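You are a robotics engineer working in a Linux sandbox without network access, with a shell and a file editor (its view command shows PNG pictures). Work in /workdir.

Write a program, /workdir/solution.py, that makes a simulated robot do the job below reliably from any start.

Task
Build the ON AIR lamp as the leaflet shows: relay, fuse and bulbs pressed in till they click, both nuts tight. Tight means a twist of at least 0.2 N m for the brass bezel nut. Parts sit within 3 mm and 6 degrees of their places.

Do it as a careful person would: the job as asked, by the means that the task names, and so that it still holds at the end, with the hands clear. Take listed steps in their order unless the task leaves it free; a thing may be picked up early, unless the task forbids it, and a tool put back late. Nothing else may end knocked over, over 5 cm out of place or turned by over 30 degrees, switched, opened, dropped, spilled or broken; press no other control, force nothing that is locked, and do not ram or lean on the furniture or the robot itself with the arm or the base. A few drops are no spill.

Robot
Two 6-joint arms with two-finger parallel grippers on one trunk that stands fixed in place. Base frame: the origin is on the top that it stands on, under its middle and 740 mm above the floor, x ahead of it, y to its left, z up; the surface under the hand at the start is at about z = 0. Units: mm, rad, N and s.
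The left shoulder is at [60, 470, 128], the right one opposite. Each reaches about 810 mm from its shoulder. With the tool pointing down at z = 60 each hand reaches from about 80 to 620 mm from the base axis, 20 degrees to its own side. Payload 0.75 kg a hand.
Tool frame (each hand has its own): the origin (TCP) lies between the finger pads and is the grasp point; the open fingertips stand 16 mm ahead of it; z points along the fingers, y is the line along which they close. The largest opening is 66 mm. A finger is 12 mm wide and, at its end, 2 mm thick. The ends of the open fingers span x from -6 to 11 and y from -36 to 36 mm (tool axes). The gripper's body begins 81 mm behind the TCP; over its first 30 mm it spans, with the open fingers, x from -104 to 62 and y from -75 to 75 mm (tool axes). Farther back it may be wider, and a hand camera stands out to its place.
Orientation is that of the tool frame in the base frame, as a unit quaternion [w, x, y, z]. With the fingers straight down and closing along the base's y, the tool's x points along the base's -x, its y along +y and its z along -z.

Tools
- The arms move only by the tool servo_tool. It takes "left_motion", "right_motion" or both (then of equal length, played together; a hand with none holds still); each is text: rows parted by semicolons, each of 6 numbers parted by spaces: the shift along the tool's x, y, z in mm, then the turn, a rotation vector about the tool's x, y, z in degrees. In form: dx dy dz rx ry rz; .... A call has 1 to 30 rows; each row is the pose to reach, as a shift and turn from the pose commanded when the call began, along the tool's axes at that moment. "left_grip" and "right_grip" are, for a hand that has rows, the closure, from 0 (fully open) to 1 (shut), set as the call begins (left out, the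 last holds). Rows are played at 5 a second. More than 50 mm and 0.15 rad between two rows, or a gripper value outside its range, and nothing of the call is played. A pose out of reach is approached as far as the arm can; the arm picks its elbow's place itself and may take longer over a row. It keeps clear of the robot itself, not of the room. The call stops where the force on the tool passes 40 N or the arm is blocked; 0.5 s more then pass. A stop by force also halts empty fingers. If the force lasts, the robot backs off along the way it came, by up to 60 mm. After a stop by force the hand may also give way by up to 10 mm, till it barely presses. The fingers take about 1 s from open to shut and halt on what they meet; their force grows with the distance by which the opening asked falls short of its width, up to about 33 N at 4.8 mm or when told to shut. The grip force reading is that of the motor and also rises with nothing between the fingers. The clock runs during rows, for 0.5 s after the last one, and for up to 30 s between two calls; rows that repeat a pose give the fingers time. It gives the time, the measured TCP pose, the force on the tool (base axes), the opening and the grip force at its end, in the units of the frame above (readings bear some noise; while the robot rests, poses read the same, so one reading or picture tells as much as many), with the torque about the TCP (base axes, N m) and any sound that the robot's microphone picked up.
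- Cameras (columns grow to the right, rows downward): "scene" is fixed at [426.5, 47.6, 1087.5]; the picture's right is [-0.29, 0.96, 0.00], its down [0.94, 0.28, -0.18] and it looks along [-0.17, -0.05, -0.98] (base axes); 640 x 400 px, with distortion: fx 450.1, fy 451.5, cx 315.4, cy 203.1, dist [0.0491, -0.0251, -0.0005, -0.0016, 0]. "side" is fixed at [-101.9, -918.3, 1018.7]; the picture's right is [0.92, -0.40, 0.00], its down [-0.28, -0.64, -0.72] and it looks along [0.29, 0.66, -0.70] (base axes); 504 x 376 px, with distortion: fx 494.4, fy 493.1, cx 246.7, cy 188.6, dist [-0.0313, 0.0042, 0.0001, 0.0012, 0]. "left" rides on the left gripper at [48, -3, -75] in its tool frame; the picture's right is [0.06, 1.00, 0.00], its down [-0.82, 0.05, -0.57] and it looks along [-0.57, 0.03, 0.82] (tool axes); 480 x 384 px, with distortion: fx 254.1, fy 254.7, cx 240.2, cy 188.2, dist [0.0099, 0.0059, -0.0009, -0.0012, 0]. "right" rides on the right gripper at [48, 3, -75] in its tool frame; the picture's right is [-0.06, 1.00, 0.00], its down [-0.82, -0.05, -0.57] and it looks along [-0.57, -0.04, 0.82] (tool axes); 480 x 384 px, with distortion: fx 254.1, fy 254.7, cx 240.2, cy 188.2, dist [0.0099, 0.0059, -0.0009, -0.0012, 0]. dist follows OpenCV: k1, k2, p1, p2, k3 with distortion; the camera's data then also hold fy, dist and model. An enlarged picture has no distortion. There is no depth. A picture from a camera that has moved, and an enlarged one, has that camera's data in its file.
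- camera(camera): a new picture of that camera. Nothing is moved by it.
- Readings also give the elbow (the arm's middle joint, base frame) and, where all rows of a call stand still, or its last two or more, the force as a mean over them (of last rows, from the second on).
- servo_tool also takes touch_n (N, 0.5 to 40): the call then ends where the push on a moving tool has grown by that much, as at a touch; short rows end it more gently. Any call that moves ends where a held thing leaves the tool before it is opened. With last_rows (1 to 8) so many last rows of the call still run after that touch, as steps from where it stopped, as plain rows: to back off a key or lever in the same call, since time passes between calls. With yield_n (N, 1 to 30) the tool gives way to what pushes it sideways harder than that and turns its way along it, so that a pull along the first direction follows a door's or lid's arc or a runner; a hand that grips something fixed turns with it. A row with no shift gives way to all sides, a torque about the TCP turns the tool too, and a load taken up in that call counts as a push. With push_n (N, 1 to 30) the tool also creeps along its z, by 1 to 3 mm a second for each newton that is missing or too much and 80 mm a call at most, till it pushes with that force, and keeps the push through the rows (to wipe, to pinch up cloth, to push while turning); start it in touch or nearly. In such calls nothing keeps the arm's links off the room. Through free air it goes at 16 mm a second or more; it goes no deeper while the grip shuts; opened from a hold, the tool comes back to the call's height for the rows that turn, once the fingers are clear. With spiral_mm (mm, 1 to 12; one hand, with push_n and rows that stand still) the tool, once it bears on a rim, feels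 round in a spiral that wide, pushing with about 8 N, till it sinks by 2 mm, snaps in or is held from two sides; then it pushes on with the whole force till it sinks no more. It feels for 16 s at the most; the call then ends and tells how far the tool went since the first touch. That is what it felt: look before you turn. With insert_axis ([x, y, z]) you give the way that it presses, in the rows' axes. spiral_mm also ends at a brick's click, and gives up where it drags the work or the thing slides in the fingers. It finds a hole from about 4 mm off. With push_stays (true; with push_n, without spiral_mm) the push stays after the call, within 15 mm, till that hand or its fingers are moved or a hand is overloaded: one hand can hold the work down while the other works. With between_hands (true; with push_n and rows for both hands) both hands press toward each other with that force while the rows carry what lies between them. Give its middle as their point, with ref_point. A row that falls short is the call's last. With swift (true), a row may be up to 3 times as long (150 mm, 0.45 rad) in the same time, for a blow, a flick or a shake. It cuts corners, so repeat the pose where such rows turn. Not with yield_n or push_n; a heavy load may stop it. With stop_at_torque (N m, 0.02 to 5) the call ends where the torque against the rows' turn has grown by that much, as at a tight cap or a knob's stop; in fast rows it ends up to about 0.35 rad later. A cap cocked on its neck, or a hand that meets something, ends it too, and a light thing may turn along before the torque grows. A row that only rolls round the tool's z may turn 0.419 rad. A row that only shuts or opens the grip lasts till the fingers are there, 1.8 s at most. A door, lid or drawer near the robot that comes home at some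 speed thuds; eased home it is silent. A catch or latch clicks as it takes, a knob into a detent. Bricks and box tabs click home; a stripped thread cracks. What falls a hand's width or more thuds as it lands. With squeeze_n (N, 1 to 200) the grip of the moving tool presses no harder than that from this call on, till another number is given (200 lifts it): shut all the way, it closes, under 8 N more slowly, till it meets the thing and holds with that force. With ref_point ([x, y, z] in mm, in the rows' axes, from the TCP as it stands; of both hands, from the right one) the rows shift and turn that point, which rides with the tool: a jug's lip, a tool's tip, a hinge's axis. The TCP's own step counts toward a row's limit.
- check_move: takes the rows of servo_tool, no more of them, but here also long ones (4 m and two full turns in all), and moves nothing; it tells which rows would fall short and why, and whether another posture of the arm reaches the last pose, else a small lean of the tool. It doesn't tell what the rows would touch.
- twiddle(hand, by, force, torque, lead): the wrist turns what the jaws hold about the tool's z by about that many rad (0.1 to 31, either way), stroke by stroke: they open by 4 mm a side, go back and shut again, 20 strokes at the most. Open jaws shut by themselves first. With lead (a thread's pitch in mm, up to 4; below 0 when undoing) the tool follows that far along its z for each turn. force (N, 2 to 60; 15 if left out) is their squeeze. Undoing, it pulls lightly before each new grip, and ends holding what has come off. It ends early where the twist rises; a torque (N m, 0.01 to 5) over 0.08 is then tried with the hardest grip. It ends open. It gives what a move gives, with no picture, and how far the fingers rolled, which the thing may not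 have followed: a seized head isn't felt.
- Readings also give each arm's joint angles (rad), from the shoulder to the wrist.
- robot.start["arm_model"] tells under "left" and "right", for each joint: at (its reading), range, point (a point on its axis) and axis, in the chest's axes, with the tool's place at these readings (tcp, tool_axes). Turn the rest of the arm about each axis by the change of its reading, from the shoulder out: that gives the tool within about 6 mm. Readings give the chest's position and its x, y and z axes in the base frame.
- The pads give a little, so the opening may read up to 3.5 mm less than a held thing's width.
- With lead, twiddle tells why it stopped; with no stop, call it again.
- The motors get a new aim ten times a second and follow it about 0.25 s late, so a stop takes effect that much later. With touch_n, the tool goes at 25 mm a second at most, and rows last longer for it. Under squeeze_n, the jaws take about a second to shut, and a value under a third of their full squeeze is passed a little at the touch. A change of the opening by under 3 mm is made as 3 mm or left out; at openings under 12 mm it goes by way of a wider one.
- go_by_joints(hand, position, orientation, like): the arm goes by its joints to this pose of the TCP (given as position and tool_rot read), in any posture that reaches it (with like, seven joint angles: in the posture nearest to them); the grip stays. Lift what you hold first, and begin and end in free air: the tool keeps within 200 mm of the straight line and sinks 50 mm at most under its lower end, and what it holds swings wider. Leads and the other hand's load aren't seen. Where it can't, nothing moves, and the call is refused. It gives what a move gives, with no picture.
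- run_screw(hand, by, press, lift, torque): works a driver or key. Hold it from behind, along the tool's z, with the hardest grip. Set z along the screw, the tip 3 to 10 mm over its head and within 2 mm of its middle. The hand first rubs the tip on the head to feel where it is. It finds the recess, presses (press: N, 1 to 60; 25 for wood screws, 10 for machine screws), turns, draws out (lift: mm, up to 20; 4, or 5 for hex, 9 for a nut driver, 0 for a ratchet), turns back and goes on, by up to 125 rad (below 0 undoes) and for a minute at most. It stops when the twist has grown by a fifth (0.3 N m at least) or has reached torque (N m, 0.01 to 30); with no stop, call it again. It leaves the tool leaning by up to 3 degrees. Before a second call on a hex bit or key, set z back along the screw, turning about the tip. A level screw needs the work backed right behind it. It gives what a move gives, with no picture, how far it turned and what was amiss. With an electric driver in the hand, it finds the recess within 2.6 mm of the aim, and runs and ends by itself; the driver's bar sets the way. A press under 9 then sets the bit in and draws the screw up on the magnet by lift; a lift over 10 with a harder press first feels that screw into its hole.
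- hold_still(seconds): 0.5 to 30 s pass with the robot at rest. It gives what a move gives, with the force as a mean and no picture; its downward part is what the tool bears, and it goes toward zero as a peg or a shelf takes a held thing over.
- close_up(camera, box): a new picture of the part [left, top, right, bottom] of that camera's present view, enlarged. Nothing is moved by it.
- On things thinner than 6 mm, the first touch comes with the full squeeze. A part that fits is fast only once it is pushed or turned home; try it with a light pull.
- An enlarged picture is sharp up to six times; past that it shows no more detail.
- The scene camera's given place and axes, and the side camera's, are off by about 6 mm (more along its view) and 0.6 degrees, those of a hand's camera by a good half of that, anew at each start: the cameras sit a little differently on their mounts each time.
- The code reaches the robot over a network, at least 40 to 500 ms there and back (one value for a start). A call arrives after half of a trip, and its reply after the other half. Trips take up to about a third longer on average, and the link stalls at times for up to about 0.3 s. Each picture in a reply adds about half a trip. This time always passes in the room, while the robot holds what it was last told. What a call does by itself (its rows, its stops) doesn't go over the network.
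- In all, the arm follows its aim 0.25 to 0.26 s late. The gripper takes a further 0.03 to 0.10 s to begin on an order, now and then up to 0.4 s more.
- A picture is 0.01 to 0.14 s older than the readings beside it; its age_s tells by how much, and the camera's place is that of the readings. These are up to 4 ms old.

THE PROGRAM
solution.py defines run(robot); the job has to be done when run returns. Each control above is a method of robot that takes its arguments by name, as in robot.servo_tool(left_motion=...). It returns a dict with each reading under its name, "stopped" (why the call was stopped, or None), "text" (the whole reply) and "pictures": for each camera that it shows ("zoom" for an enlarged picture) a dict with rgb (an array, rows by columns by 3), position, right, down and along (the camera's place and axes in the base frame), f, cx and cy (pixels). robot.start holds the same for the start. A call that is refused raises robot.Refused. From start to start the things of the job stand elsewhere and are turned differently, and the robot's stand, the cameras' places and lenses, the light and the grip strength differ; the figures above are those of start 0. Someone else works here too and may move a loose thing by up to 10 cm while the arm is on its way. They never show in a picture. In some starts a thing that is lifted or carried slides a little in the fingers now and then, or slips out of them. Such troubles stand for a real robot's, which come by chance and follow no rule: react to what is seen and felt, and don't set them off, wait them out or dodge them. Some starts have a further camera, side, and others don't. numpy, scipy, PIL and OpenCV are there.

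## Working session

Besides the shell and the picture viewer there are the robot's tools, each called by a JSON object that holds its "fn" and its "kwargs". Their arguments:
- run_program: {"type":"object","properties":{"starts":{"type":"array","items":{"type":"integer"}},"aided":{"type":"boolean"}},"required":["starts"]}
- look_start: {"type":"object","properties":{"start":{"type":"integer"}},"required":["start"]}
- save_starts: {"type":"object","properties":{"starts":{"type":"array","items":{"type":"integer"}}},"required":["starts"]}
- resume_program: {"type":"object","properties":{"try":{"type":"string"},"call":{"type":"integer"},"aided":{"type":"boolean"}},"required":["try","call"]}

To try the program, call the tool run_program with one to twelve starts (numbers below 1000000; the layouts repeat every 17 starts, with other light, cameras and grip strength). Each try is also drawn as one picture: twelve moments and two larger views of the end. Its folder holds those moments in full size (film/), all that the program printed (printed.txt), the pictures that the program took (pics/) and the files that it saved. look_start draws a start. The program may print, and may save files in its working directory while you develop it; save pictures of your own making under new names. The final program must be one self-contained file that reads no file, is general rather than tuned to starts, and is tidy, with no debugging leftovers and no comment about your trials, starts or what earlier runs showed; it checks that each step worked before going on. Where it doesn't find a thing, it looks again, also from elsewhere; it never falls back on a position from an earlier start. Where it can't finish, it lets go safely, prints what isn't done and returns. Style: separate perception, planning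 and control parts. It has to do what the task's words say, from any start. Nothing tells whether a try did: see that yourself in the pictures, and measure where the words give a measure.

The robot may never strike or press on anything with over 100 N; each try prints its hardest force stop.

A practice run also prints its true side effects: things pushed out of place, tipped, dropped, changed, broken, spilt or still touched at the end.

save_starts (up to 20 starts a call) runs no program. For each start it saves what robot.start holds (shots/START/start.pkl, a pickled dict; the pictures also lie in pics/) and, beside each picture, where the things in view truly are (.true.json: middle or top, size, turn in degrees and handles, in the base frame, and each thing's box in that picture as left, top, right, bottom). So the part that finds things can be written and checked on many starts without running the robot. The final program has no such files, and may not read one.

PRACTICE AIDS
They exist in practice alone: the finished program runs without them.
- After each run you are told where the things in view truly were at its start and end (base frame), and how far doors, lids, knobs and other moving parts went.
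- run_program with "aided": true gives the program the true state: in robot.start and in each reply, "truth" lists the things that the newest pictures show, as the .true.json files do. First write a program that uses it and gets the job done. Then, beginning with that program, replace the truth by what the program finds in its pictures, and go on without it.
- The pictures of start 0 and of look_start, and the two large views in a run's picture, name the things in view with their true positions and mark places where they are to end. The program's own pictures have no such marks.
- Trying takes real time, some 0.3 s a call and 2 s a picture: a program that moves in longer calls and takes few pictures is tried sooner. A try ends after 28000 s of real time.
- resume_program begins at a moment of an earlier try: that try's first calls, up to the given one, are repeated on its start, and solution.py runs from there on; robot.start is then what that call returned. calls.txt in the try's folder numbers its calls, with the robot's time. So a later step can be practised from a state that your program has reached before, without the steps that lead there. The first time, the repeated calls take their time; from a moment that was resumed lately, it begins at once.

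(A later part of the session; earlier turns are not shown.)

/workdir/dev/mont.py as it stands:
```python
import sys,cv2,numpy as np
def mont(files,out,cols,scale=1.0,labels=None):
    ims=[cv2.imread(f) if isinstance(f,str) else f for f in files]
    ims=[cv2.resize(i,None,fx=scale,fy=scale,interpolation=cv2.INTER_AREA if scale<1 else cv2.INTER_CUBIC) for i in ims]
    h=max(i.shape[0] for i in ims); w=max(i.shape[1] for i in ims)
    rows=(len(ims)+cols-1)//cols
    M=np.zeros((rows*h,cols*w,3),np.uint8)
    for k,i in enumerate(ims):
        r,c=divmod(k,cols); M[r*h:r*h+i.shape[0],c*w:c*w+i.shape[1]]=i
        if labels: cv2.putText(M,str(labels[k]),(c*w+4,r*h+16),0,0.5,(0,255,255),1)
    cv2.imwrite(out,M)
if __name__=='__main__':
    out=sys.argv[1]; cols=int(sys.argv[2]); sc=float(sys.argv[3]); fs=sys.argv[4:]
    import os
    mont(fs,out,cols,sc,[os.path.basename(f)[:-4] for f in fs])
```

```bash
cd /workdir; d=$(ls -d runs/*|tail -1); cat $d/printed.txt; cat $d/calls.txt; ls $d/pics
```

```text
/workdir/runs/004_start11 ['.link', 'solution.py', 'printed.txt', 'pics'] 3.13.15 (main, Aug  5 2026, 12:25:43) [GCC 15.3.0] True 2
1.0707428455352783 time_s: 1.7
left_position: [324.6, 288.8, 246.1]
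left_tool_rot: [-0.007, 0.001, 1.0, 0.005]
left_wrist_force: [5.7, -3.5, 3.5]
left_ft_torque: [0.16, 0.16, 0.03]
left_grip_width: 65.9
left_grasp_force: 0.1
left_joint angles: [0.6, -0.115, 0.0, 1.644, -0.002, 1.632, 0.599]
left_elbow: [79.8, 456.1, 433.0]
right_position: [276.7, -231.7, 279.3]
right_tool_rot: [-0.006, -0.002, 1.0, -0.007]
right_wrist_force: [5.2, 5.0, 4.9]
right_ft_torque: [-0.16, 0.18, -0.03]
right_grip_width: 65.9
right_grasp_force: 0.0
right_joint angles: [0.833, -0.099, 0.0, 1.515, 0.0, 1.745, 0.829]
right_elbow: [80.1, -447.9, 432.0]
left joints allow a turn about the tool's z of: [3.491, -2.443]
right joints allow a turn about the tool's z of: [2.094, -3.84]
chest position: [-0.1, 0.1, 128.1]
chest axes: [[1.0, 0.0, 0.0], [0.0, 1.0, 0.0], [0.0, 0.0, 1.0]] ['stopped', 'text', 'time_s', 'left_position', 'left_tool_rot', 'left_wrist_force', 'left_ft_torque', 'left_grip_width', 'left_grasp_force', 'left_joint angles', 'left_elbow', 'right_position', 'right_tool_rot', 'right_wrist_force', 'right_ft_torque', 'right_grip_width', 'right_grasp_force', 'right_joint angles', 'right_elbow', "left joints allow a turn about the tool's z of", "right joints allow a turn about the tool's z of", 'chest position', 'chest axes', 'truth', 'pictures'] []
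0.9921953678131104 time_s: 3.6
left_position: [324.1, 289.2, 245.5]
left_tool_rot: [-0.007, 0.002, 1.0, 0.005]
left_wrist_force: [6.2, -4.1, 3.6]
left_mean force: [5.74, -4.27, 3.29]
left_ft_torque: [0.18, 0.16, -0.02]
left_grip_width: 65.9
left_grasp_force: 0.0
left_joint angles: [0.6, -0.119, 0.0, 1.648, -0.002, 1.63, 0.597]
left_elbow: [79.9, 457.1, 433.0]
right_position: [276.3, -232.1, 278.4]
right_tool_rot: [-0.007, -0.003, 1.0, -0.008]
right_wrist_force: [5.3, 5.7, 3.9]
right_mean force: [4.82, 5.67, 4.53]
right_ft_torque: [-0.15, 0.2, 0.0]
right_grip_width: 65.9
right_grasp_force: 0.1
right_joint angles: [0.833, -0.101, 0.0, 1.518, 0.0, 1.745, 0.827]
right_elbow: [80.1, -447.9, 432.0]
chest position: [-0.1, 0.1, 128.1]
chest axes: [[1.0, 0.0, 0.0], [0.0, 1.0, 0.0], [0.0, 0.0, 1.0]] ['stopped', 'text', 'time_s', 'left_position', 'left_tool_rot', 'left_wrist_force', 'left_mean force', 'left_ft_torque', 'left_grip_width', 'left_grasp_force', 'left_joint angles', 'left_elbow', 'right_position', 'right_tool_rot', 'right_wrist_force', 'right_mean force', 'right_ft_torque', 'right_grip_width', 'right_grasp_force', 'right_joint angles', 'right_elbow', 'chest position', 'chest axes', 'truth', 'pictures'] []
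0.668971061706543 taken ['stopped', 'text', 'taken', 'truth', 'pictures'] ['scene']
0.3435525894165039 every row is in reach ['stopped', 'text', 'every row is in reach', 'truth', 'pictures']
0.9716475009918213 time_s: 5.9
left_position: [299.4, 329.9, 125.4]
left_tool_rot: [-0.009, -0.002, 1.0, 0.006]
left_wrist_force: [5.8, -3.9, 1.1]
left_ft_torque: [0.15, 0.18, -0.03]
left_grip_width: 65.9
left_grasp_force: 0.1
left_joint angles: [0.529, -0.188, 0.0, 2.131, 0.0, 1.222, 0.532]
left_elbow: [62.0, 468.9, 434.1]
right_position: [276.2, -232.3, 278.3]
right_tool_rot: [-0.007, -0.003, 1.0, -0.008]
right_wrist_force: [3.7, 4.7, 3.0]
right_ft_torque: [-0.12, 0.19, -0.01]
right_grip_width: 65.9
right_grasp_force: 0.1
right_joint angles: [0.833, -0.101, 0.0, 1.52, 0.0, 1.744, 0.827]
right_elbow: [79.1, -448.8, 433.1]
chest position: [-0.1, 0.1, 128.1]
chest axes: [[1.0, 0.0, 0.0], [0.0, 1.0, 0.0], [0.0, 0.0, 1.0]]
1.0670750141143799 time_s: 7.6
left_position: [299.1, 330.1, 125.0]
left_tool_rot: [-0.009, -0.002, 1.0, 0.005]
left_wrist_force: [5.5, -3.6, 1.3]
left_ft_torque: [0.16, 0.16, 0.02]
left_grip_width: 65.9
left_grasp_force: 0.0
left_joint angles: [0.529, -0.19, 0.0, 2.133, 0.0, 1.22, 0.532]
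left_elbow: [62.0, 468.9, 434.1]
right_position: [299.8, -329.9, 125.3]
right_tool_rot: [-0.009, 0.002, 1.0, -0.006]
right_wrist_force: [5.6, 2.6, 0.6]
right_ft_torque: [-0.12, 0.14, -0.04]
right_grip_width: 65.9
right_grasp_force: 0.1
right_joint angles: [0.529, -0.187, 0.0, 2.129, 0.0, 1.223, 0.531]
right_elbow: [62.0, -469.0, 434.0]
chest position: [-0.1, 0.1, 128.1]
chest axes: [[1.0, 0.0, 0.0], [0.0, 1.0, 0.0], [0.0, 0.0, 1.0]]
0.5711724758148193 {'name': 'red letter lens', 'centre': [321.0, 443.0, 19.0], 'size': [47.0, 55.0, 21.0], 'yaw': -18.0, 'tilt': 17, 'foot_top_z': [-1.0, 39.0]} 4.82 times; it has an f, cx and cy of its own
0.49636054039001465 {'name': 'blue tally relay', 'centre': [441.0, 254.0, 19.0], 'size': [22.0, 17.0, 35.0], 'yaw': -152.0, 'tilt': 90, 'foot_top_z': [10.0, 27.0]} 4.82 times; it has an f, cx and cy of its own
0.48043012619018555 {'name': 'push-in bulb', 'centre': [480.0, 392.0, 19.0], 'size': [18.0, 18.0, 39.0], 'yaw': 46.0, 'tilt': 90, 'foot_top_z': [10.0, 28.0]} 4.80 times; it has an f, cx and cy of its own
0.5860276222229004 {'name': 'push-in bulb', 'centre': [459.0, 468.0, 9.0], 'size': [18.0, 18.0, 39.0], 'yaw': -148.0, 'tilt': 90, 'foot_top_z': [0.0, 18.0]} 4.82 times; it has an f, cx and cy of its own
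0.5244307518005371 {'name': 'push-in bulb', 'centre': [391.0, 378.0, 19.0], 'size': [18.0, 18.0, 39.0], 'yaw': -36.0, 'tilt': 90, 'foot_top_z': [10.0, 28.0]} 4.80 times; it has an f, cx and cy of its own
0.47066378593444824 {'name': 'orange fuse carrier', 'centre': [380.0, -314.0, 17.0], 'size': [14.0, 14.0, 29.0], 'yaw': 132.0, 'tilt': 90, 'foot_top_z': [10.0, 24.0]} 4.80 times; it has an f, cx and cy of its own
0.4579606056213379 {'name': 'push-in bulb', 'centre': [490.0, -331.0, 19.0], 'size': [18.0, 18.0, 39.0], 'yaw': -129.0, 'tilt': 90, 'foot_top_z': [10.0, 28.0]} 4.80 times; it has an f, cx and cy of its own
0.48890089988708496 {'name': 'push-in bulb', 'centre': [305.0, -269.0, 19.0], 'size': [18.0, 18.0, 39.0], 'yaw': -21.0, 'tilt': 90, 'foot_top_z': [10.0, 28.0]} 4.81 times; it has an f, cx and cy of its own
0.4785335063934326 {'name': 'brass bezel nut', 'centre': [411.0, -244.0, 17.0], 'size': [26.0, 26.0, 13.0], 'yaw': -152.0, 'tilt': 0, 'foot_top_z': [10.0, 23.0]} 4.81 times; it has an f, cx and cy of its own
0.47334742546081543 {'name': 'brass bezel nut', 'centre': [499.0, -239.0, 17.0], 'size': [26.0, 26.0, 13.0], 'yaw': -136.0, 'tilt': 0, 'foot_top_z': [10.0, 23.0]} 4.81 times; it has an f, cx and cy of its own
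1 1.7 s servo_tool
2 3.6 s hold_still
3 3.9 s camera
4 4.4 s check_move
5 5.9 s go_by_joints
6 7.6 s go_by_joints
7 7.9 s camera
8 8.3 s close_up
9 8.8 s close_up
10 9.2 s close_up
11 9.7 s close_up
12 10.1 s close_up
13 10.5 s camera
14 10.9 s close_up
15 11.4 s close_up
16 11.9 s close_up
17 12.3 s close_up
18 12.8 s close_up
000_left.json
000_left.png
000_right.json
000_right.png
000_scene.json
000_scene.png
000_side.json
000_side.png
003_scene.json
003_scene.png
007_left.json
007_left.png
008_zoom.json
008_zoom.png
009_zoom.json
009_zoom.png
010_zoom.json
010_zoom.png
012_zoom.json
012_zoom.png
013_zoom.json
013_zoom.png
014_right.json
014_right.png
015_zoom.json
015_zoom.png
016_zoom.json
016_zoom.png
017_zoom.json
017_zoom.png
018_zoom.json
018_zoom.png
019_zoom.json
019_zoom.png
```

```bash
cd /workdir; d=$(ls -d runs/*|tail -1); python3 dev/mont.py view/a.png 4 1.0 $d/pics/007_left.png $d/pics/00[89]_zoom.png $d/pics/01[023]_zoom.png $d/pics/014_right.png $d/pics/01[5-9]_zoom.png
```

```text
(no output)
```

View /workdir/view/a.png

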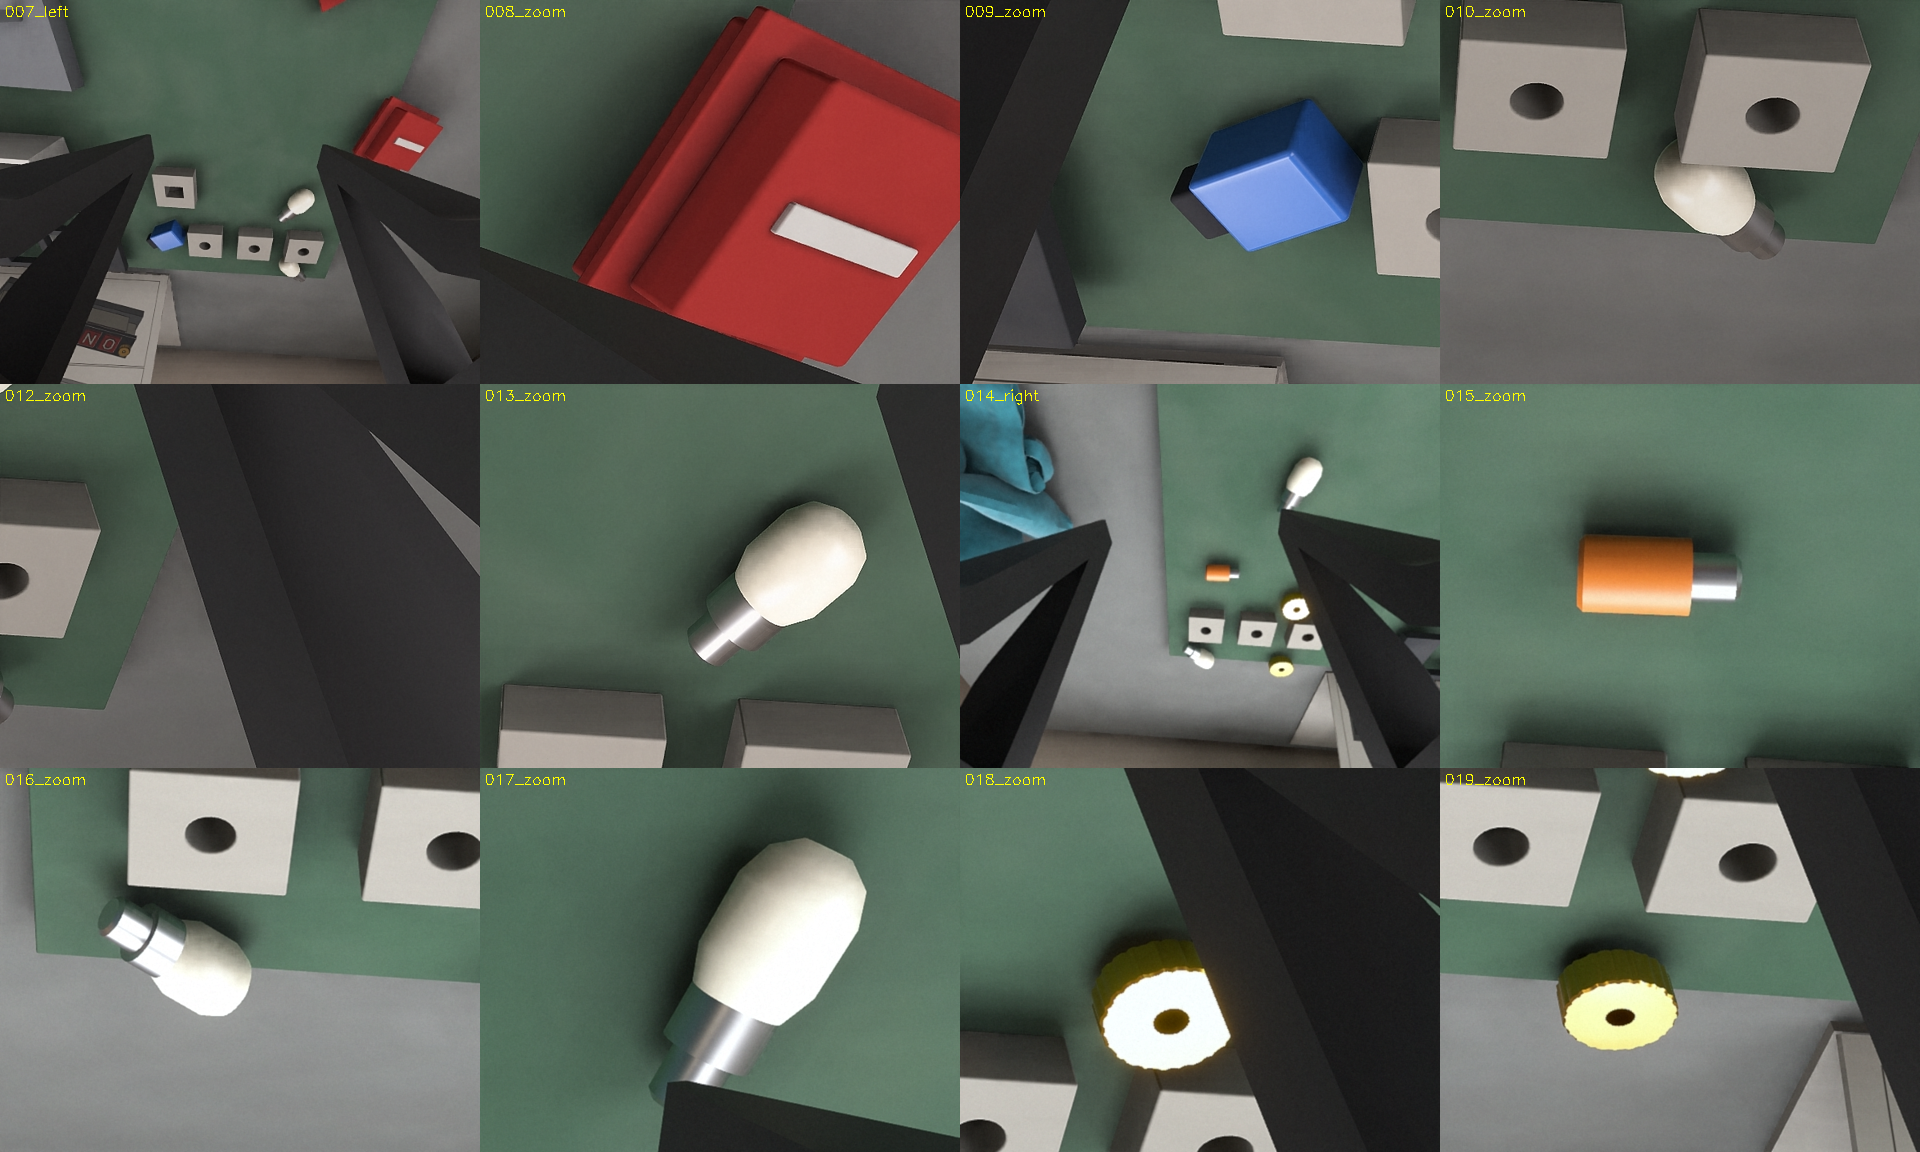

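```bash
cd /workdir; cat > dev/dl.py <<'E'
import numpy as np, pickle, json, os, cv2
from scipy.spatial.transform import Rotation as Rot
def quat2R(q): return Rot.from_quat([q[1],q[2],q[3],q[0]]).as_matrix()
def R2quat(R):
    q=Rot.from_matrix(R).as_quat(); return [float(q[3]),float(q[0]),float(q[1]),float(q[2])]
def Rz(a): return Rot.from_euler('z',a,degrees=True).as_matrix()
def Ry(a): return Rot.from_euler('y',a,degrees=True).as_matrix()
def Rx(a): return Rot.from_euler('x',a,degrees=True).as_matrix()
DOWN=np.diag([-1.,1,-1])
def camR(p): return np.stack([p['right'],p['down'],p['along']],1)
def proj(p,P):
    c=(np.atleast_2d(P)-p['position'])@camR(p)
    x,y=c[:,0]/c[:,2],c[:,1]/c[:,2]
    if 'dist' in p:
        k1,k2,p1,p2,k3=p['dist']; r2=x*x+y*y; g=1+k1*r2+k2*r2*r2+k3*r2**3
        x,y=x*g+2*p1*x*y+p2*(r2+2*x*x), y*g+p1*(r2+2*y*y)+2*p2*x*y
    return np.stack([p['cx']+p['f']*x,p['cy']+p.get('fy',p['f'])*y],1)
def loadpic(f):
    p=json.load(open(f[:-4]+'.json'))
    for k in ('position','right','down','along','dist'):
        if k in p: p[k]=np.array(p[k],float)
    p['rgb']=cv2.imread(f)[:,:,::-1].copy()
    return p
class Bot:
    def __init__(s,robot):
        s.r=robot; s.last=dict(robot.start); s.log=[]
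    def upd(s,r):
        s.last.update(r); return r
    def pose(s,h): return np.array(s.last[h+'_position']),quat2R(s.last[h+'_tool_rot'])
    def go(s,h,p,R,**k): return s.upd(s.r.go_by_joints(hand=h,position=[float(v) for v in p],orientation=R2quat(R),**k))
    def rows(s,h,p,R,step=25,rstep=6,hold=0):
        p0,R0=s.pose(h); d=R0.T@(np.array(p)-p0); w=np.degrees(Rot.from_matrix(R0.T@R).as_rotvec())
        n=int(min(30-hold,max(1,np.ceil(np.linalg.norm(d)/step),np.ceil(np.linalg.norm(w)/rstep))))
        return ';'.join(' '.join(f'{v:.2f}' for v in np.r_[d,w]*min(1,i/n)) for i in range(1,n+1+hold))
    def move(s,h,p,R,step=25,hold=0,**k):
        return s.upd(s.r.servo_tool(**{h+'_motion':s.rows(h,p,R,step,hold=hold)},**k))
    def zoom(s,cam,full,P,half):
        u,v=proj(full,P)[0]; H,W=full['rgb'].shape[:2]; hv=half*H/W
        u=np.clip(u,half,W-half); v=np.clip(v,hv,H-hv)
        return s.r.close_up(camera=cam,box=[int(u-half),int(v-hv),int(u+half),int(v+hv)])['pictures']['zoom']
E
cat > solution.py <<'E'
import sys; sys.path.insert(0,'/workdir/dev')
from dl import *
def run(robot):
    b=Bot(robot)
    y0=[t for t in robot.start['truth'] if t['name'].startswith('black')][0]['centre'][1]
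    for h,s in (('left',1),('right',-1)):
        b.go(h,[260,s*560,220],DOWN)
    r=robot.camera(camera='scene'); sc=r['pictures']['scene']
    out={'scene':sc,'truth':r['truth'],'y0':y0,'z':[]}
    for x in (277,370,463):
        for y in (-130,0,130):
            out['z'].append(b.zoom('scene',sc,[x,y0+y,30],50))
    for y in (-300,300):
        out['z'].append(b.zoom('scene',sc,[440,y0+y,30],53))
    out['tiles']=[]
    for x in (210,430):
        for y in (-380,-125,125,380):
            out['tiles'].append(b.zoom('scene',sc,[x,y0/2+y,15],110))
    pickle.dump(out,open('survey.pkl','wb'))
E
```

```text
(no output)
```

{"fn": "run_program", "kwargs": {"starts": [1,4,7,13], "aided": true}}

```text
start 1: the program ran to its end; ended at 18 s after 22 calls; force stops 0; side effects: none; picture: runs/005_start1/film.png
truly, at the start (base frame, mm): white reflector grid middle [370.0, 35.0, 32.0], turned -90.0 degrees; red letter lens middle [170.0, -60.0, 17.0], turned -38.0 degrees; red letter lens middle [230.0, -377.0, 17.0], turned 88.0 degrees; red letter lens middle [147.0, 274.0, 11.0], turned 120.0 degrees; red letter lens middle [453.0, 473.0, 11.0], turned -68.0 degrees; red letter lens middle [282.0, 366.0, 21.0], turned -115.0 degrees; black lamp bezel middle [463.0, 35.0, 22.0], turned -90.0 degrees; blue tally relay middle [323.0, 259.0, 19.0], turned -18.0 degrees; orange fuse carrier middle [296.0, -186.0, 17.0], turned 136.0 degrees; push-in bulb middle [477.0, 261.0, 19.0], turned -60.0 degrees; push-in bulb middle [381.0, 459.0, 9.0], turned 60.0 degrees; push-in bulb middle [318.0, 460.0, 9.0], turned -122.0 degrees; push-in bulb middle [307.0, -274.0, 19.0], turned -61.0 degrees; push-in bulb middle [339.0, -359.0, 19.0], turned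 -146.0 degrees; brass bezel nut middle [504.0, -340.0, 17.0], turned 21.0 degrees; brass bezel nut middle [379.0, -269.0, 17.0], turned 25.0 degrees
truly, at the end (base frame, mm): white reflector grid middle [370.0, 35.0, 32.0], turned -90.0 degrees; red letter lens middle [170.0, -60.0, 17.0], turned -38.0 degrees; red letter lens middle [230.0, -377.0, 17.0], turned 88.0 degrees; red letter lens middle [147.0, 274.0, 11.0], turned 120.0 degrees; red letter lens middle [453.0, 473.0, 11.0], turned -68.0 degrees; red letter lens middle [282.0, 366.0, 21.0], turned -115.0 degrees; black lamp bezel middle [463.0, 35.0, 22.0], turned -90.0 degrees; blue tally relay middle [323.0, 259.0, 19.0], turned -18.0 degrees; orange fuse carrier middle [296.0, -186.0, 17.0], turned 136.0 degrees; push-in bulb middle [477.0, 261.0, 19.0], turned -60.0 degrees; push-in bulb middle [381.0, 459.0, 9.0], turned 60.0 degrees; push-in bulb middle [318.0, 460.0, 9.0], turned -122.0 degrees; push-in bulb middle [307.0, -274.0, 19.0], turned -61.0 degrees; push-in bulb middle [339.0, -359.0, 19.0], turned -146.0 degrees; brass bezel nut middle [504.0, -340.0, 17.0], turned 21.0 degrees; brass bezel nut middle [379.0, -269.0, 17.0], turned 25.0 degrees

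start 4: the program ran to its end; ended at 9 s after 22 calls; force stops 0; side effects: none; picture: runs/005_start4/film.png
truly, at the start (base frame, mm): white reflector grid middle [370.0, 35.0, 32.0], turned -90.0 degrees; red letter lens middle [170.0, -351.0, 17.0], turned 115.0 degrees; red letter lens middle [285.0, -207.0, 21.0], turned -153.0 degrees; red letter lens middle [265.0, 297.0, 21.0], turned 158.0 degrees; red letter lens middle [330.0, 477.0, 11.0], turned 65.0 degrees; red letter lens middle [165.0, 224.0, 16.0], turned 170.0 degrees; black lamp bezel middle [463.0, 35.0, 22.0], turned -90.0 degrees; blue tally relay middle [424.0, 263.0, 19.0], turned -129.0 degrees; orange fuse carrier middle [428.0, -194.0, 17.0], turned 167.0 degrees; push-in bulb middle [363.0, 370.0, 19.0], turned 19.0 degrees; push-in bulb middle [502.0, 443.0, 14.0], turned 77.0 degrees; push-in bulb middle [402.0, 314.0, 19.0], turned -63.0 degrees; push-in bulb middle [495.0, -249.0, 19.0], turned -169.0 degrees; push-in bulb middle [416.0, -300.0, 19.0], turned -120.0 degrees; brass bezel nut middle [382.0, -341.0, 17.0], turned -72.0 degrees; brass bezel nut middle [493.0, -297.0, 17.0], turned -37.0 degrees
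truly, at the end (base frame, mm): white reflector grid middle [370.0, 35.0, 32.0], turned -90.0 degrees; red letter lens middle [170.0, -351.0, 17.0], turned 115.0 degrees; red letter lens middle [285.0, -207.0, 21.0], turned -153.0 degrees; red letter lens middle [265.0, 297.0, 21.0], turned 158.0 degrees; red letter lens middle [330.0, 477.0, 11.0], turned 65.0 degrees; red letter lens middle [165.0, 224.0, 16.0], turned 170.0 degrees; black lamp bezel middle [463.0, 35.0, 22.0], turned -90.0 degrees; blue tally relay middle [424.0, 263.0, 19.0], turned -129.0 degrees; orange fuse carrier middle [428.0, -194.0, 17.0], turned 167.0 degrees; push-in bulb middle [363.0, 370.0, 19.0], turned 19.0 degrees; push-in bulb middle [502.0, 443.0, 14.0], turned 77.0 degrees; push-in bulb middle [402.0, 314.0, 19.0], turned -63.0 degrees; push-in bulb middle [495.0, -249.0, 19.0], turned -169.0 degrees; push-in bulb middle [416.0, -300.0, 19.0], turned -120.0 degrees; brass bezel nut middle [382.0, -341.0, 17.0], turned -72.0 degrees; brass bezel nut middle [493.0, -297.0, 17.0], turned -37.0 degrees

start 7: the program ran to its end; ended at 10 s after 22 calls; force stops 0; side effects: none; picture: runs/005_start7/film.png
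truly, at the start (base frame, mm): white reflector grid middle [370.0, 35.0, 32.0], turned -90.0 degrees; red letter lens middle [152.0, -309.0, 11.0], turned 7.0 degrees; red letter lens middle [147.0, -78.0, 11.0], turned 53.0 degrees; red letter lens middle [286.0, 331.0, 21.0], turned 123.0 degrees; red letter lens middle [417.0, 492.0, 11.0], turned -71.0 degrees; red letter lens middle [147.0, 340.0, 11.0], turned 81.0 degrees; black lamp bezel middle [463.0, 35.0, 22.0], turned -90.0 degrees; blue tally relay middle [336.0, 262.0, 19.0], turned 123.0 degrees; orange fuse carrier middle [473.0, -158.0, 17.0], turned -18.0 degrees; push-in bulb middle [493.0, 279.0, 19.0], turned -81.0 degrees; push-in bulb middle [491.0, 323.0, 19.0], turned -96.0 degrees; push-in bulb middle [416.0, 253.0, 19.0], turned -137.0 degrees; push-in bulb middle [361.0, -220.0, 19.0], turned -90.0 degrees; push-in bulb middle [392.0, -291.0, 19.0], turned 163.0 degrees; brass bezel nut middle [489.0, -210.0, 17.0], turned 42.0 degrees; brass bezel nut middle [494.0, -328.0, 17.0], turned -156.0 degrees
truly, at the end (base frame, mm): white reflector grid middle [370.0, 35.0, 32.0], turned -90.0 degrees; red letter lens middle [152.0, -309.0, 11.0], turned 7.0 degrees; red letter lens middle [147.0, -78.0, 11.0], turned 53.0 degrees; red letter lens middle [286.0, 331.0, 21.0], turned 123.0 degrees; red letter lens middle [417.0, 492.0, 11.0], turned -71.0 degrees; red letter lens middle [147.0, 340.0, 11.0], turned 81.0 degrees; black lamp bezel middle [463.0, 35.0, 22.0], turned -90.0 degrees; blue tally relay middle [336.0, 262.0, 19.0], turned 123.0 degrees; orange fuse carrier middle [473.0, -158.0, 17.0], turned -18.0 degrees; push-in bulb middle [493.0, 279.0, 19.0], turned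 -81.0 degrees; push-in bulb middle [491.0, 323.0, 19.0], turned -96.0 degrees; push-in bulb middle [416.0, 253.0, 19.0], turned -137.0 degrees; push-in bulb middle [361.0, -220.0, 19.0], turned -90.0 degrees; push-in bulb middle [392.0, -291.0, 19.0], turned 163.0 degrees; brass bezel nut middle [489.0, -210.0, 17.0], turned 42.0 degrees; brass bezel nut middle [494.0, -328.0, 17.0], turned -156.0 degrees

start 13: the program ran to its end; ended at 11 s after 22 calls; force stops 0; side effects: none; picture: runs/005_start13/film.png
truly, at the start (base frame, mm): white reflector grid middle [370.0, 35.0, 32.0], turned -90.0 degrees; red letter lens middle [253.0, -223.0, 21.0], turned 67.0 degrees; red letter lens middle [229.0, -376.0, 18.0], turned 165.0 degrees; red letter lens middle [264.0, 278.0, 21.0], turned -45.0 degrees; red letter lens middle [345.0, 431.0, 21.0], turned 170.0 degrees; red letter lens middle [145.0, 224.0, 11.0], turned 76.0 degrees; black lamp bezel middle [463.0, 35.0, 22.0], turned -90.0 degrees; blue tally relay middle [427.0, 473.0, 9.0], turned 110.0 degrees; orange fuse carrier middle [336.0, -311.0, 17.0], turned 62.0 degrees; push-in bulb middle [334.0, 363.0, 19.0], turned 59.0 degrees; push-in bulb middle [380.0, 239.0, 19.0], turned 153.0 degrees; push-in bulb middle [484.0, 262.0, 19.0], turned 65.0 degrees; push-in bulb middle [317.0, -179.0, 19.0], turned 176.0 degrees; push-in bulb middle [351.0, -407.0, 8.0], turned 96.0 degrees; brass bezel nut middle [388.0, -199.0, 17.0], turned -150.0 degrees; brass bezel nut middle [296.0, -358.0, 17.0], turned 21.0 degrees
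truly, at the end (base frame, mm): white reflector grid middle [370.0, 35.0, 32.0], turned -90.0 degrees; red letter lens middle [253.0, -223.0, 21.0], turned 67.0 degrees; red letter lens middle [229.0, -376.0, 18.0], turned 165.0 degrees; red letter lens middle [264.0, 278.0, 21.0], turned -45.0 degrees; red letter lens middle [345.0, 431.0, 21.0], turned 170.0 degrees; red letter lens middle [145.0, 224.0, 11.0], turned 76.0 degrees; black lamp bezel middle [463.0, 35.0, 22.0], turned -90.0 degrees; blue tally relay middle [427.0, 473.0, 9.0], turned 110.0 degrees; orange fuse carrier middle [336.0, -311.0, 17.0], turned 62.0 degrees; push-in bulb middle [334.0, 363.0, 19.0], turned 59.0 degrees; push-in bulb middle [380.0, 239.0, 19.0], turned 153.0 degrees; push-in bulb middle [484.0, 262.0, 19.0], turned 65.0 degrees; push-in bulb middle [317.0, -179.0, 19.0], turned 176.0 degrees; push-in bulb middle [351.0, -407.0, 8.0], turned 96.0 degrees; brass bezel nut middle [388.0, -199.0, 17.0], turned -150.0 degrees; brass bezel nut middle [296.0, -358.0, 17.0], turned 21.0 degrees
```

```bash
cd /workdir; ls runs; d=$(ls -d runs/*_start1|tail -1); ls $d/pics|grep png|tr '\n' ' '; python3 dev/mont.py view/a.png 3 1.0 $(ls $d/pics/*zoom.png|head -11) $(ls $d/pics/*scene.png|tail -1)
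```

```text
002_start1
003_start11
004_start11
005_start1
005_start13
005_start4
005_start7
000_left.png 000_right.png 000_scene.png 000_side.png 003_scene.png 004_zoom.png 005_zoom.png 006_zoom.png 007_zoom.png 008_zoom.png 009_zoom.png 010_zoom.png 011_zoom.png 013_zoom.png 014_zoom.png 015_zoom.png 016_zoom.png 017_zoom.png 018_zoom.png 019_zoom.png 020_zoom.png 022_zoom.png 023_zoom.png 024_zoom.png 
```

View /workdir/view/a.png

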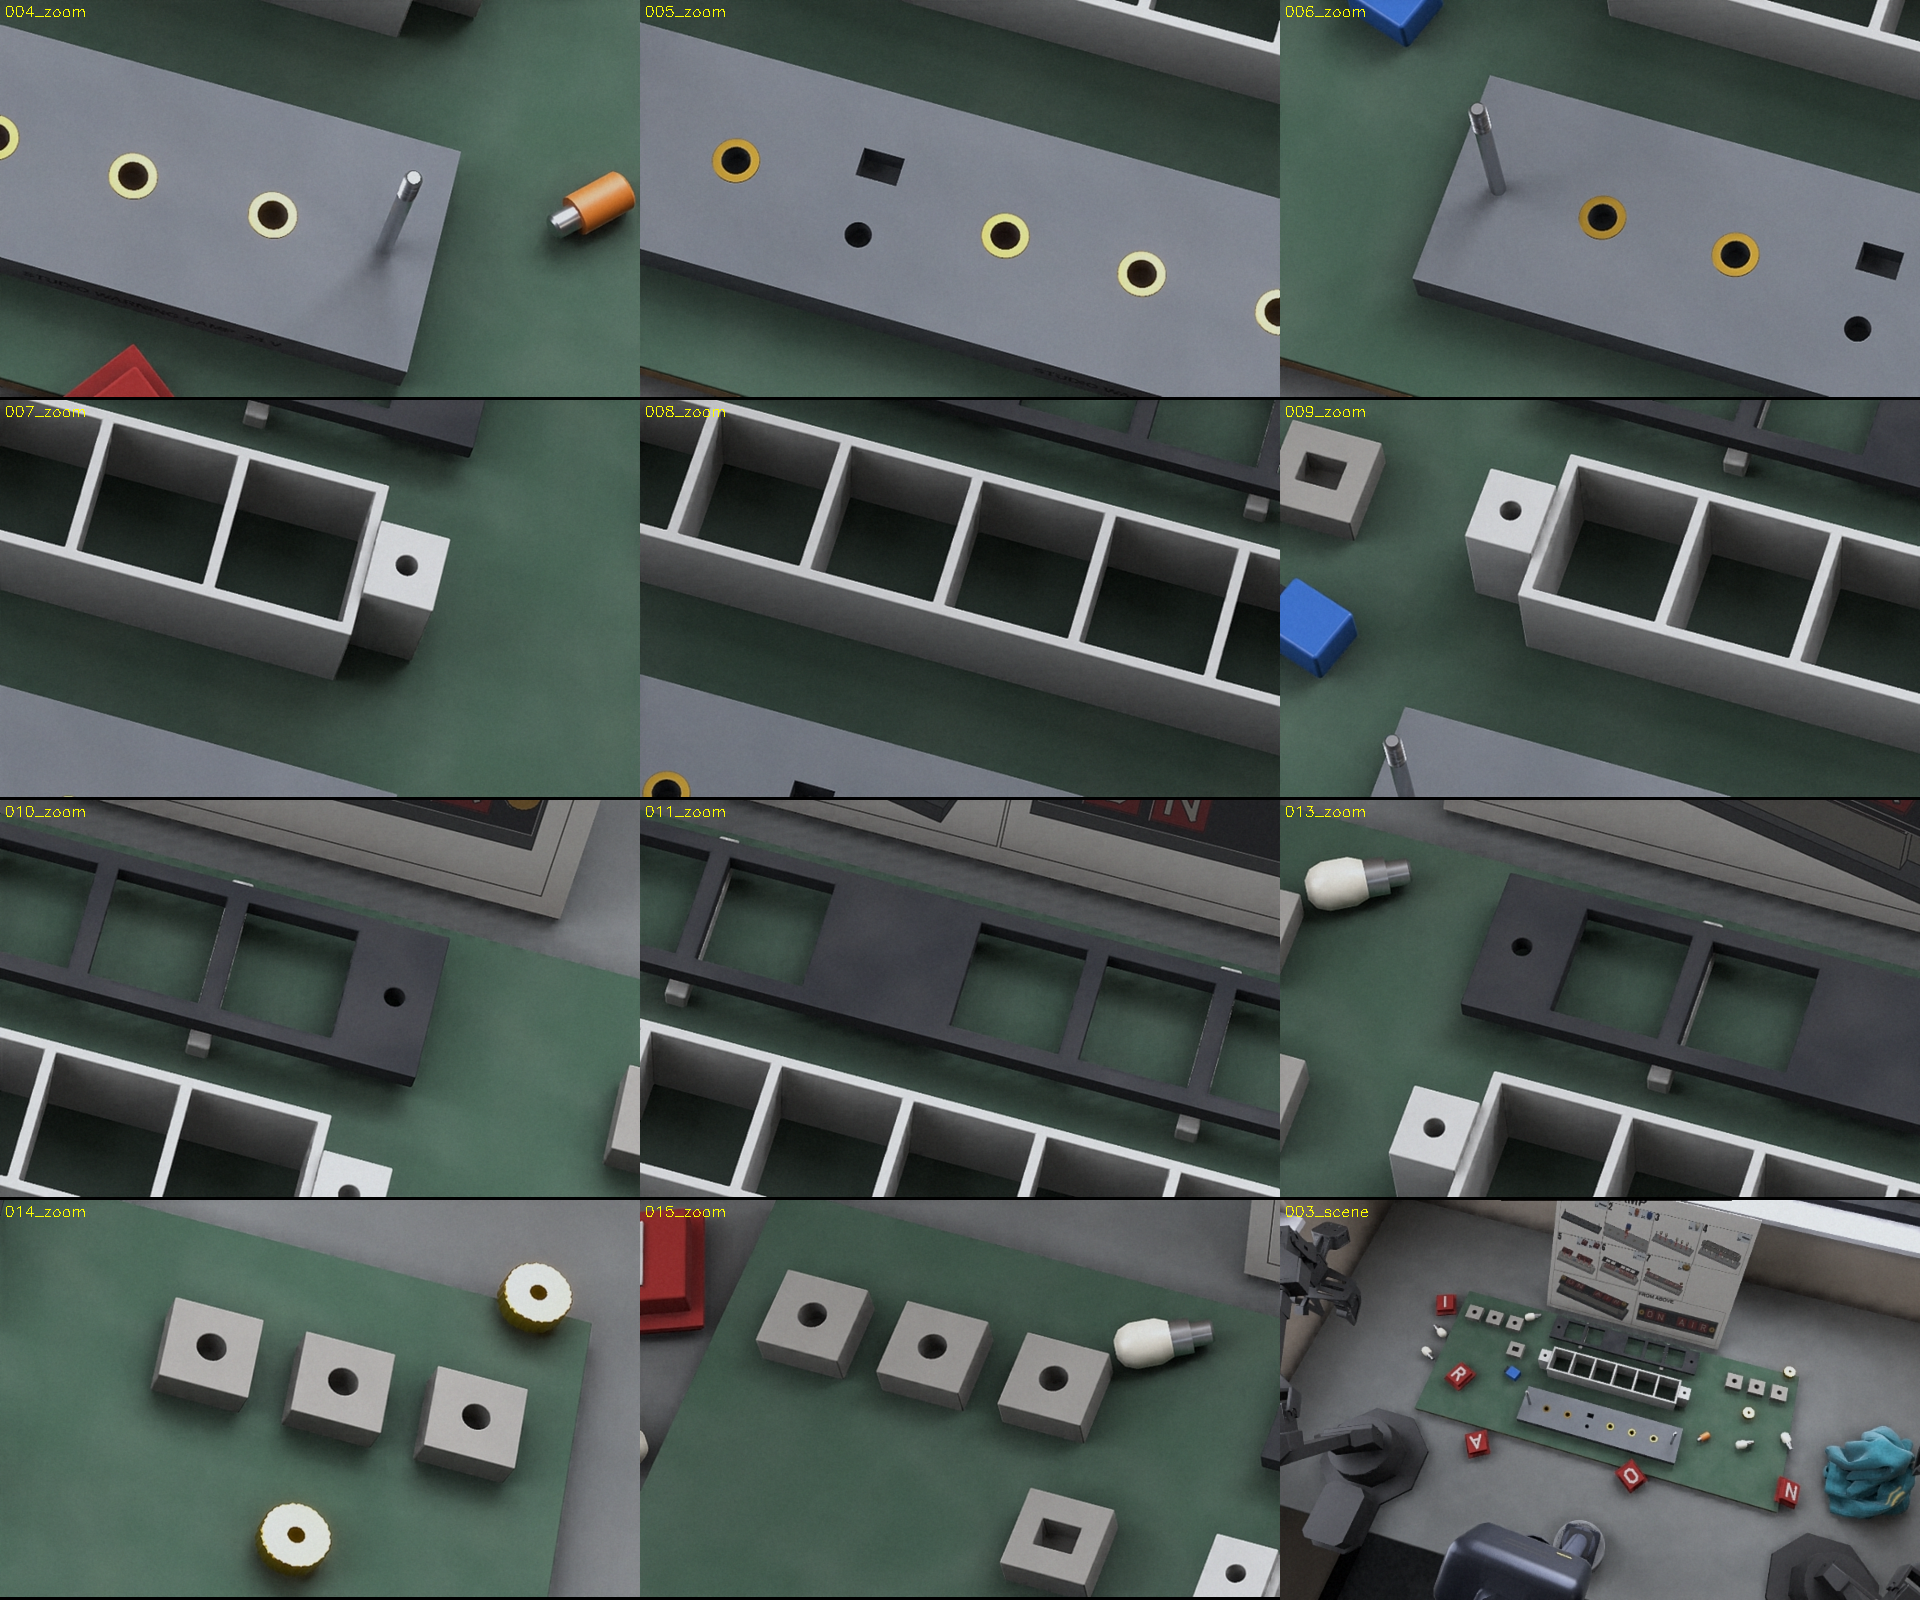

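```bash
cd /workdir; cat > dev/rect.py <<'E'
import sys; sys.path.insert(0,'/workdir/dev')
from dl import *
def ortho(pics,z,xr,yr,res):
    xs=np.arange(xr[1],xr[0],-res); ys=np.arange(yr[1],yr[0],-res)
    X,Y=np.meshgrid(xs,ys,indexing='ij'); P=np.stack([X.ravel(),Y.ravel(),np.full(X.size,z)],1)
    out=np.zeros(X.shape+(3,),np.uint8); best=np.full(X.shape,-1.0)
    for p in pics:
        uv=proj(p,P).reshape(X.shape+(2,)).astype(np.float32); H,W=p['rgb'].shape[:2]
        m=np.minimum(np.minimum(uv[...,0],W-1-uv[...,0]),np.minimum(uv[...,1],H-1-uv[...,1]))
        im=cv2.remap(p['rgb'],uv[...,0],uv[...,1],cv2.INTER_LINEAR)
        k=(m>0)&(m>best); out[k]=im[k]; best[k]=m[k]
    return out
def ticks(im,xr,yr,res,step=20):
    im=im.copy()
    for x in np.arange(np.ceil(xr[0]/step)*step,xr[1],step):
        r=int((xr[1]-x)/res); cv2.line(im,(0,r),(10,r),(255,255,0),1); cv2.putText(im,f'{x:.0f}',(12,r+4),0,0.35,(255,255,0),1)
    for y in np.arange(np.ceil(yr[0]/step)*step,yr[1],step):
        c=int((yr[1]-y)/res); cv2.line(im,(c,0),(c,10),(255,255,0),1); cv2.putText(im,f'{y:.0f}',(c-10,22),0,0.35,(255,255,0),1)
    return im
def save(f,im): cv2.imwrite(f,im[:,:,::-1])
E
python3 - <<'E'
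import sys; sys.path.insert(0,'/workdir/dev')
from rect import *
ims=[]
for s in (1,4):
    S=pickle.load(open(f'runs/005_start{s}/survey.pkl','rb'))
    xr=(100,560);yr=(-450,530)
    ims.append(ticks(ortho(S['tiles'],10,xr,yr,0.55),xr,yr,0.55,40))
save('view/a.png',np.vstack(ims))
E
```

```text
(no output)
```

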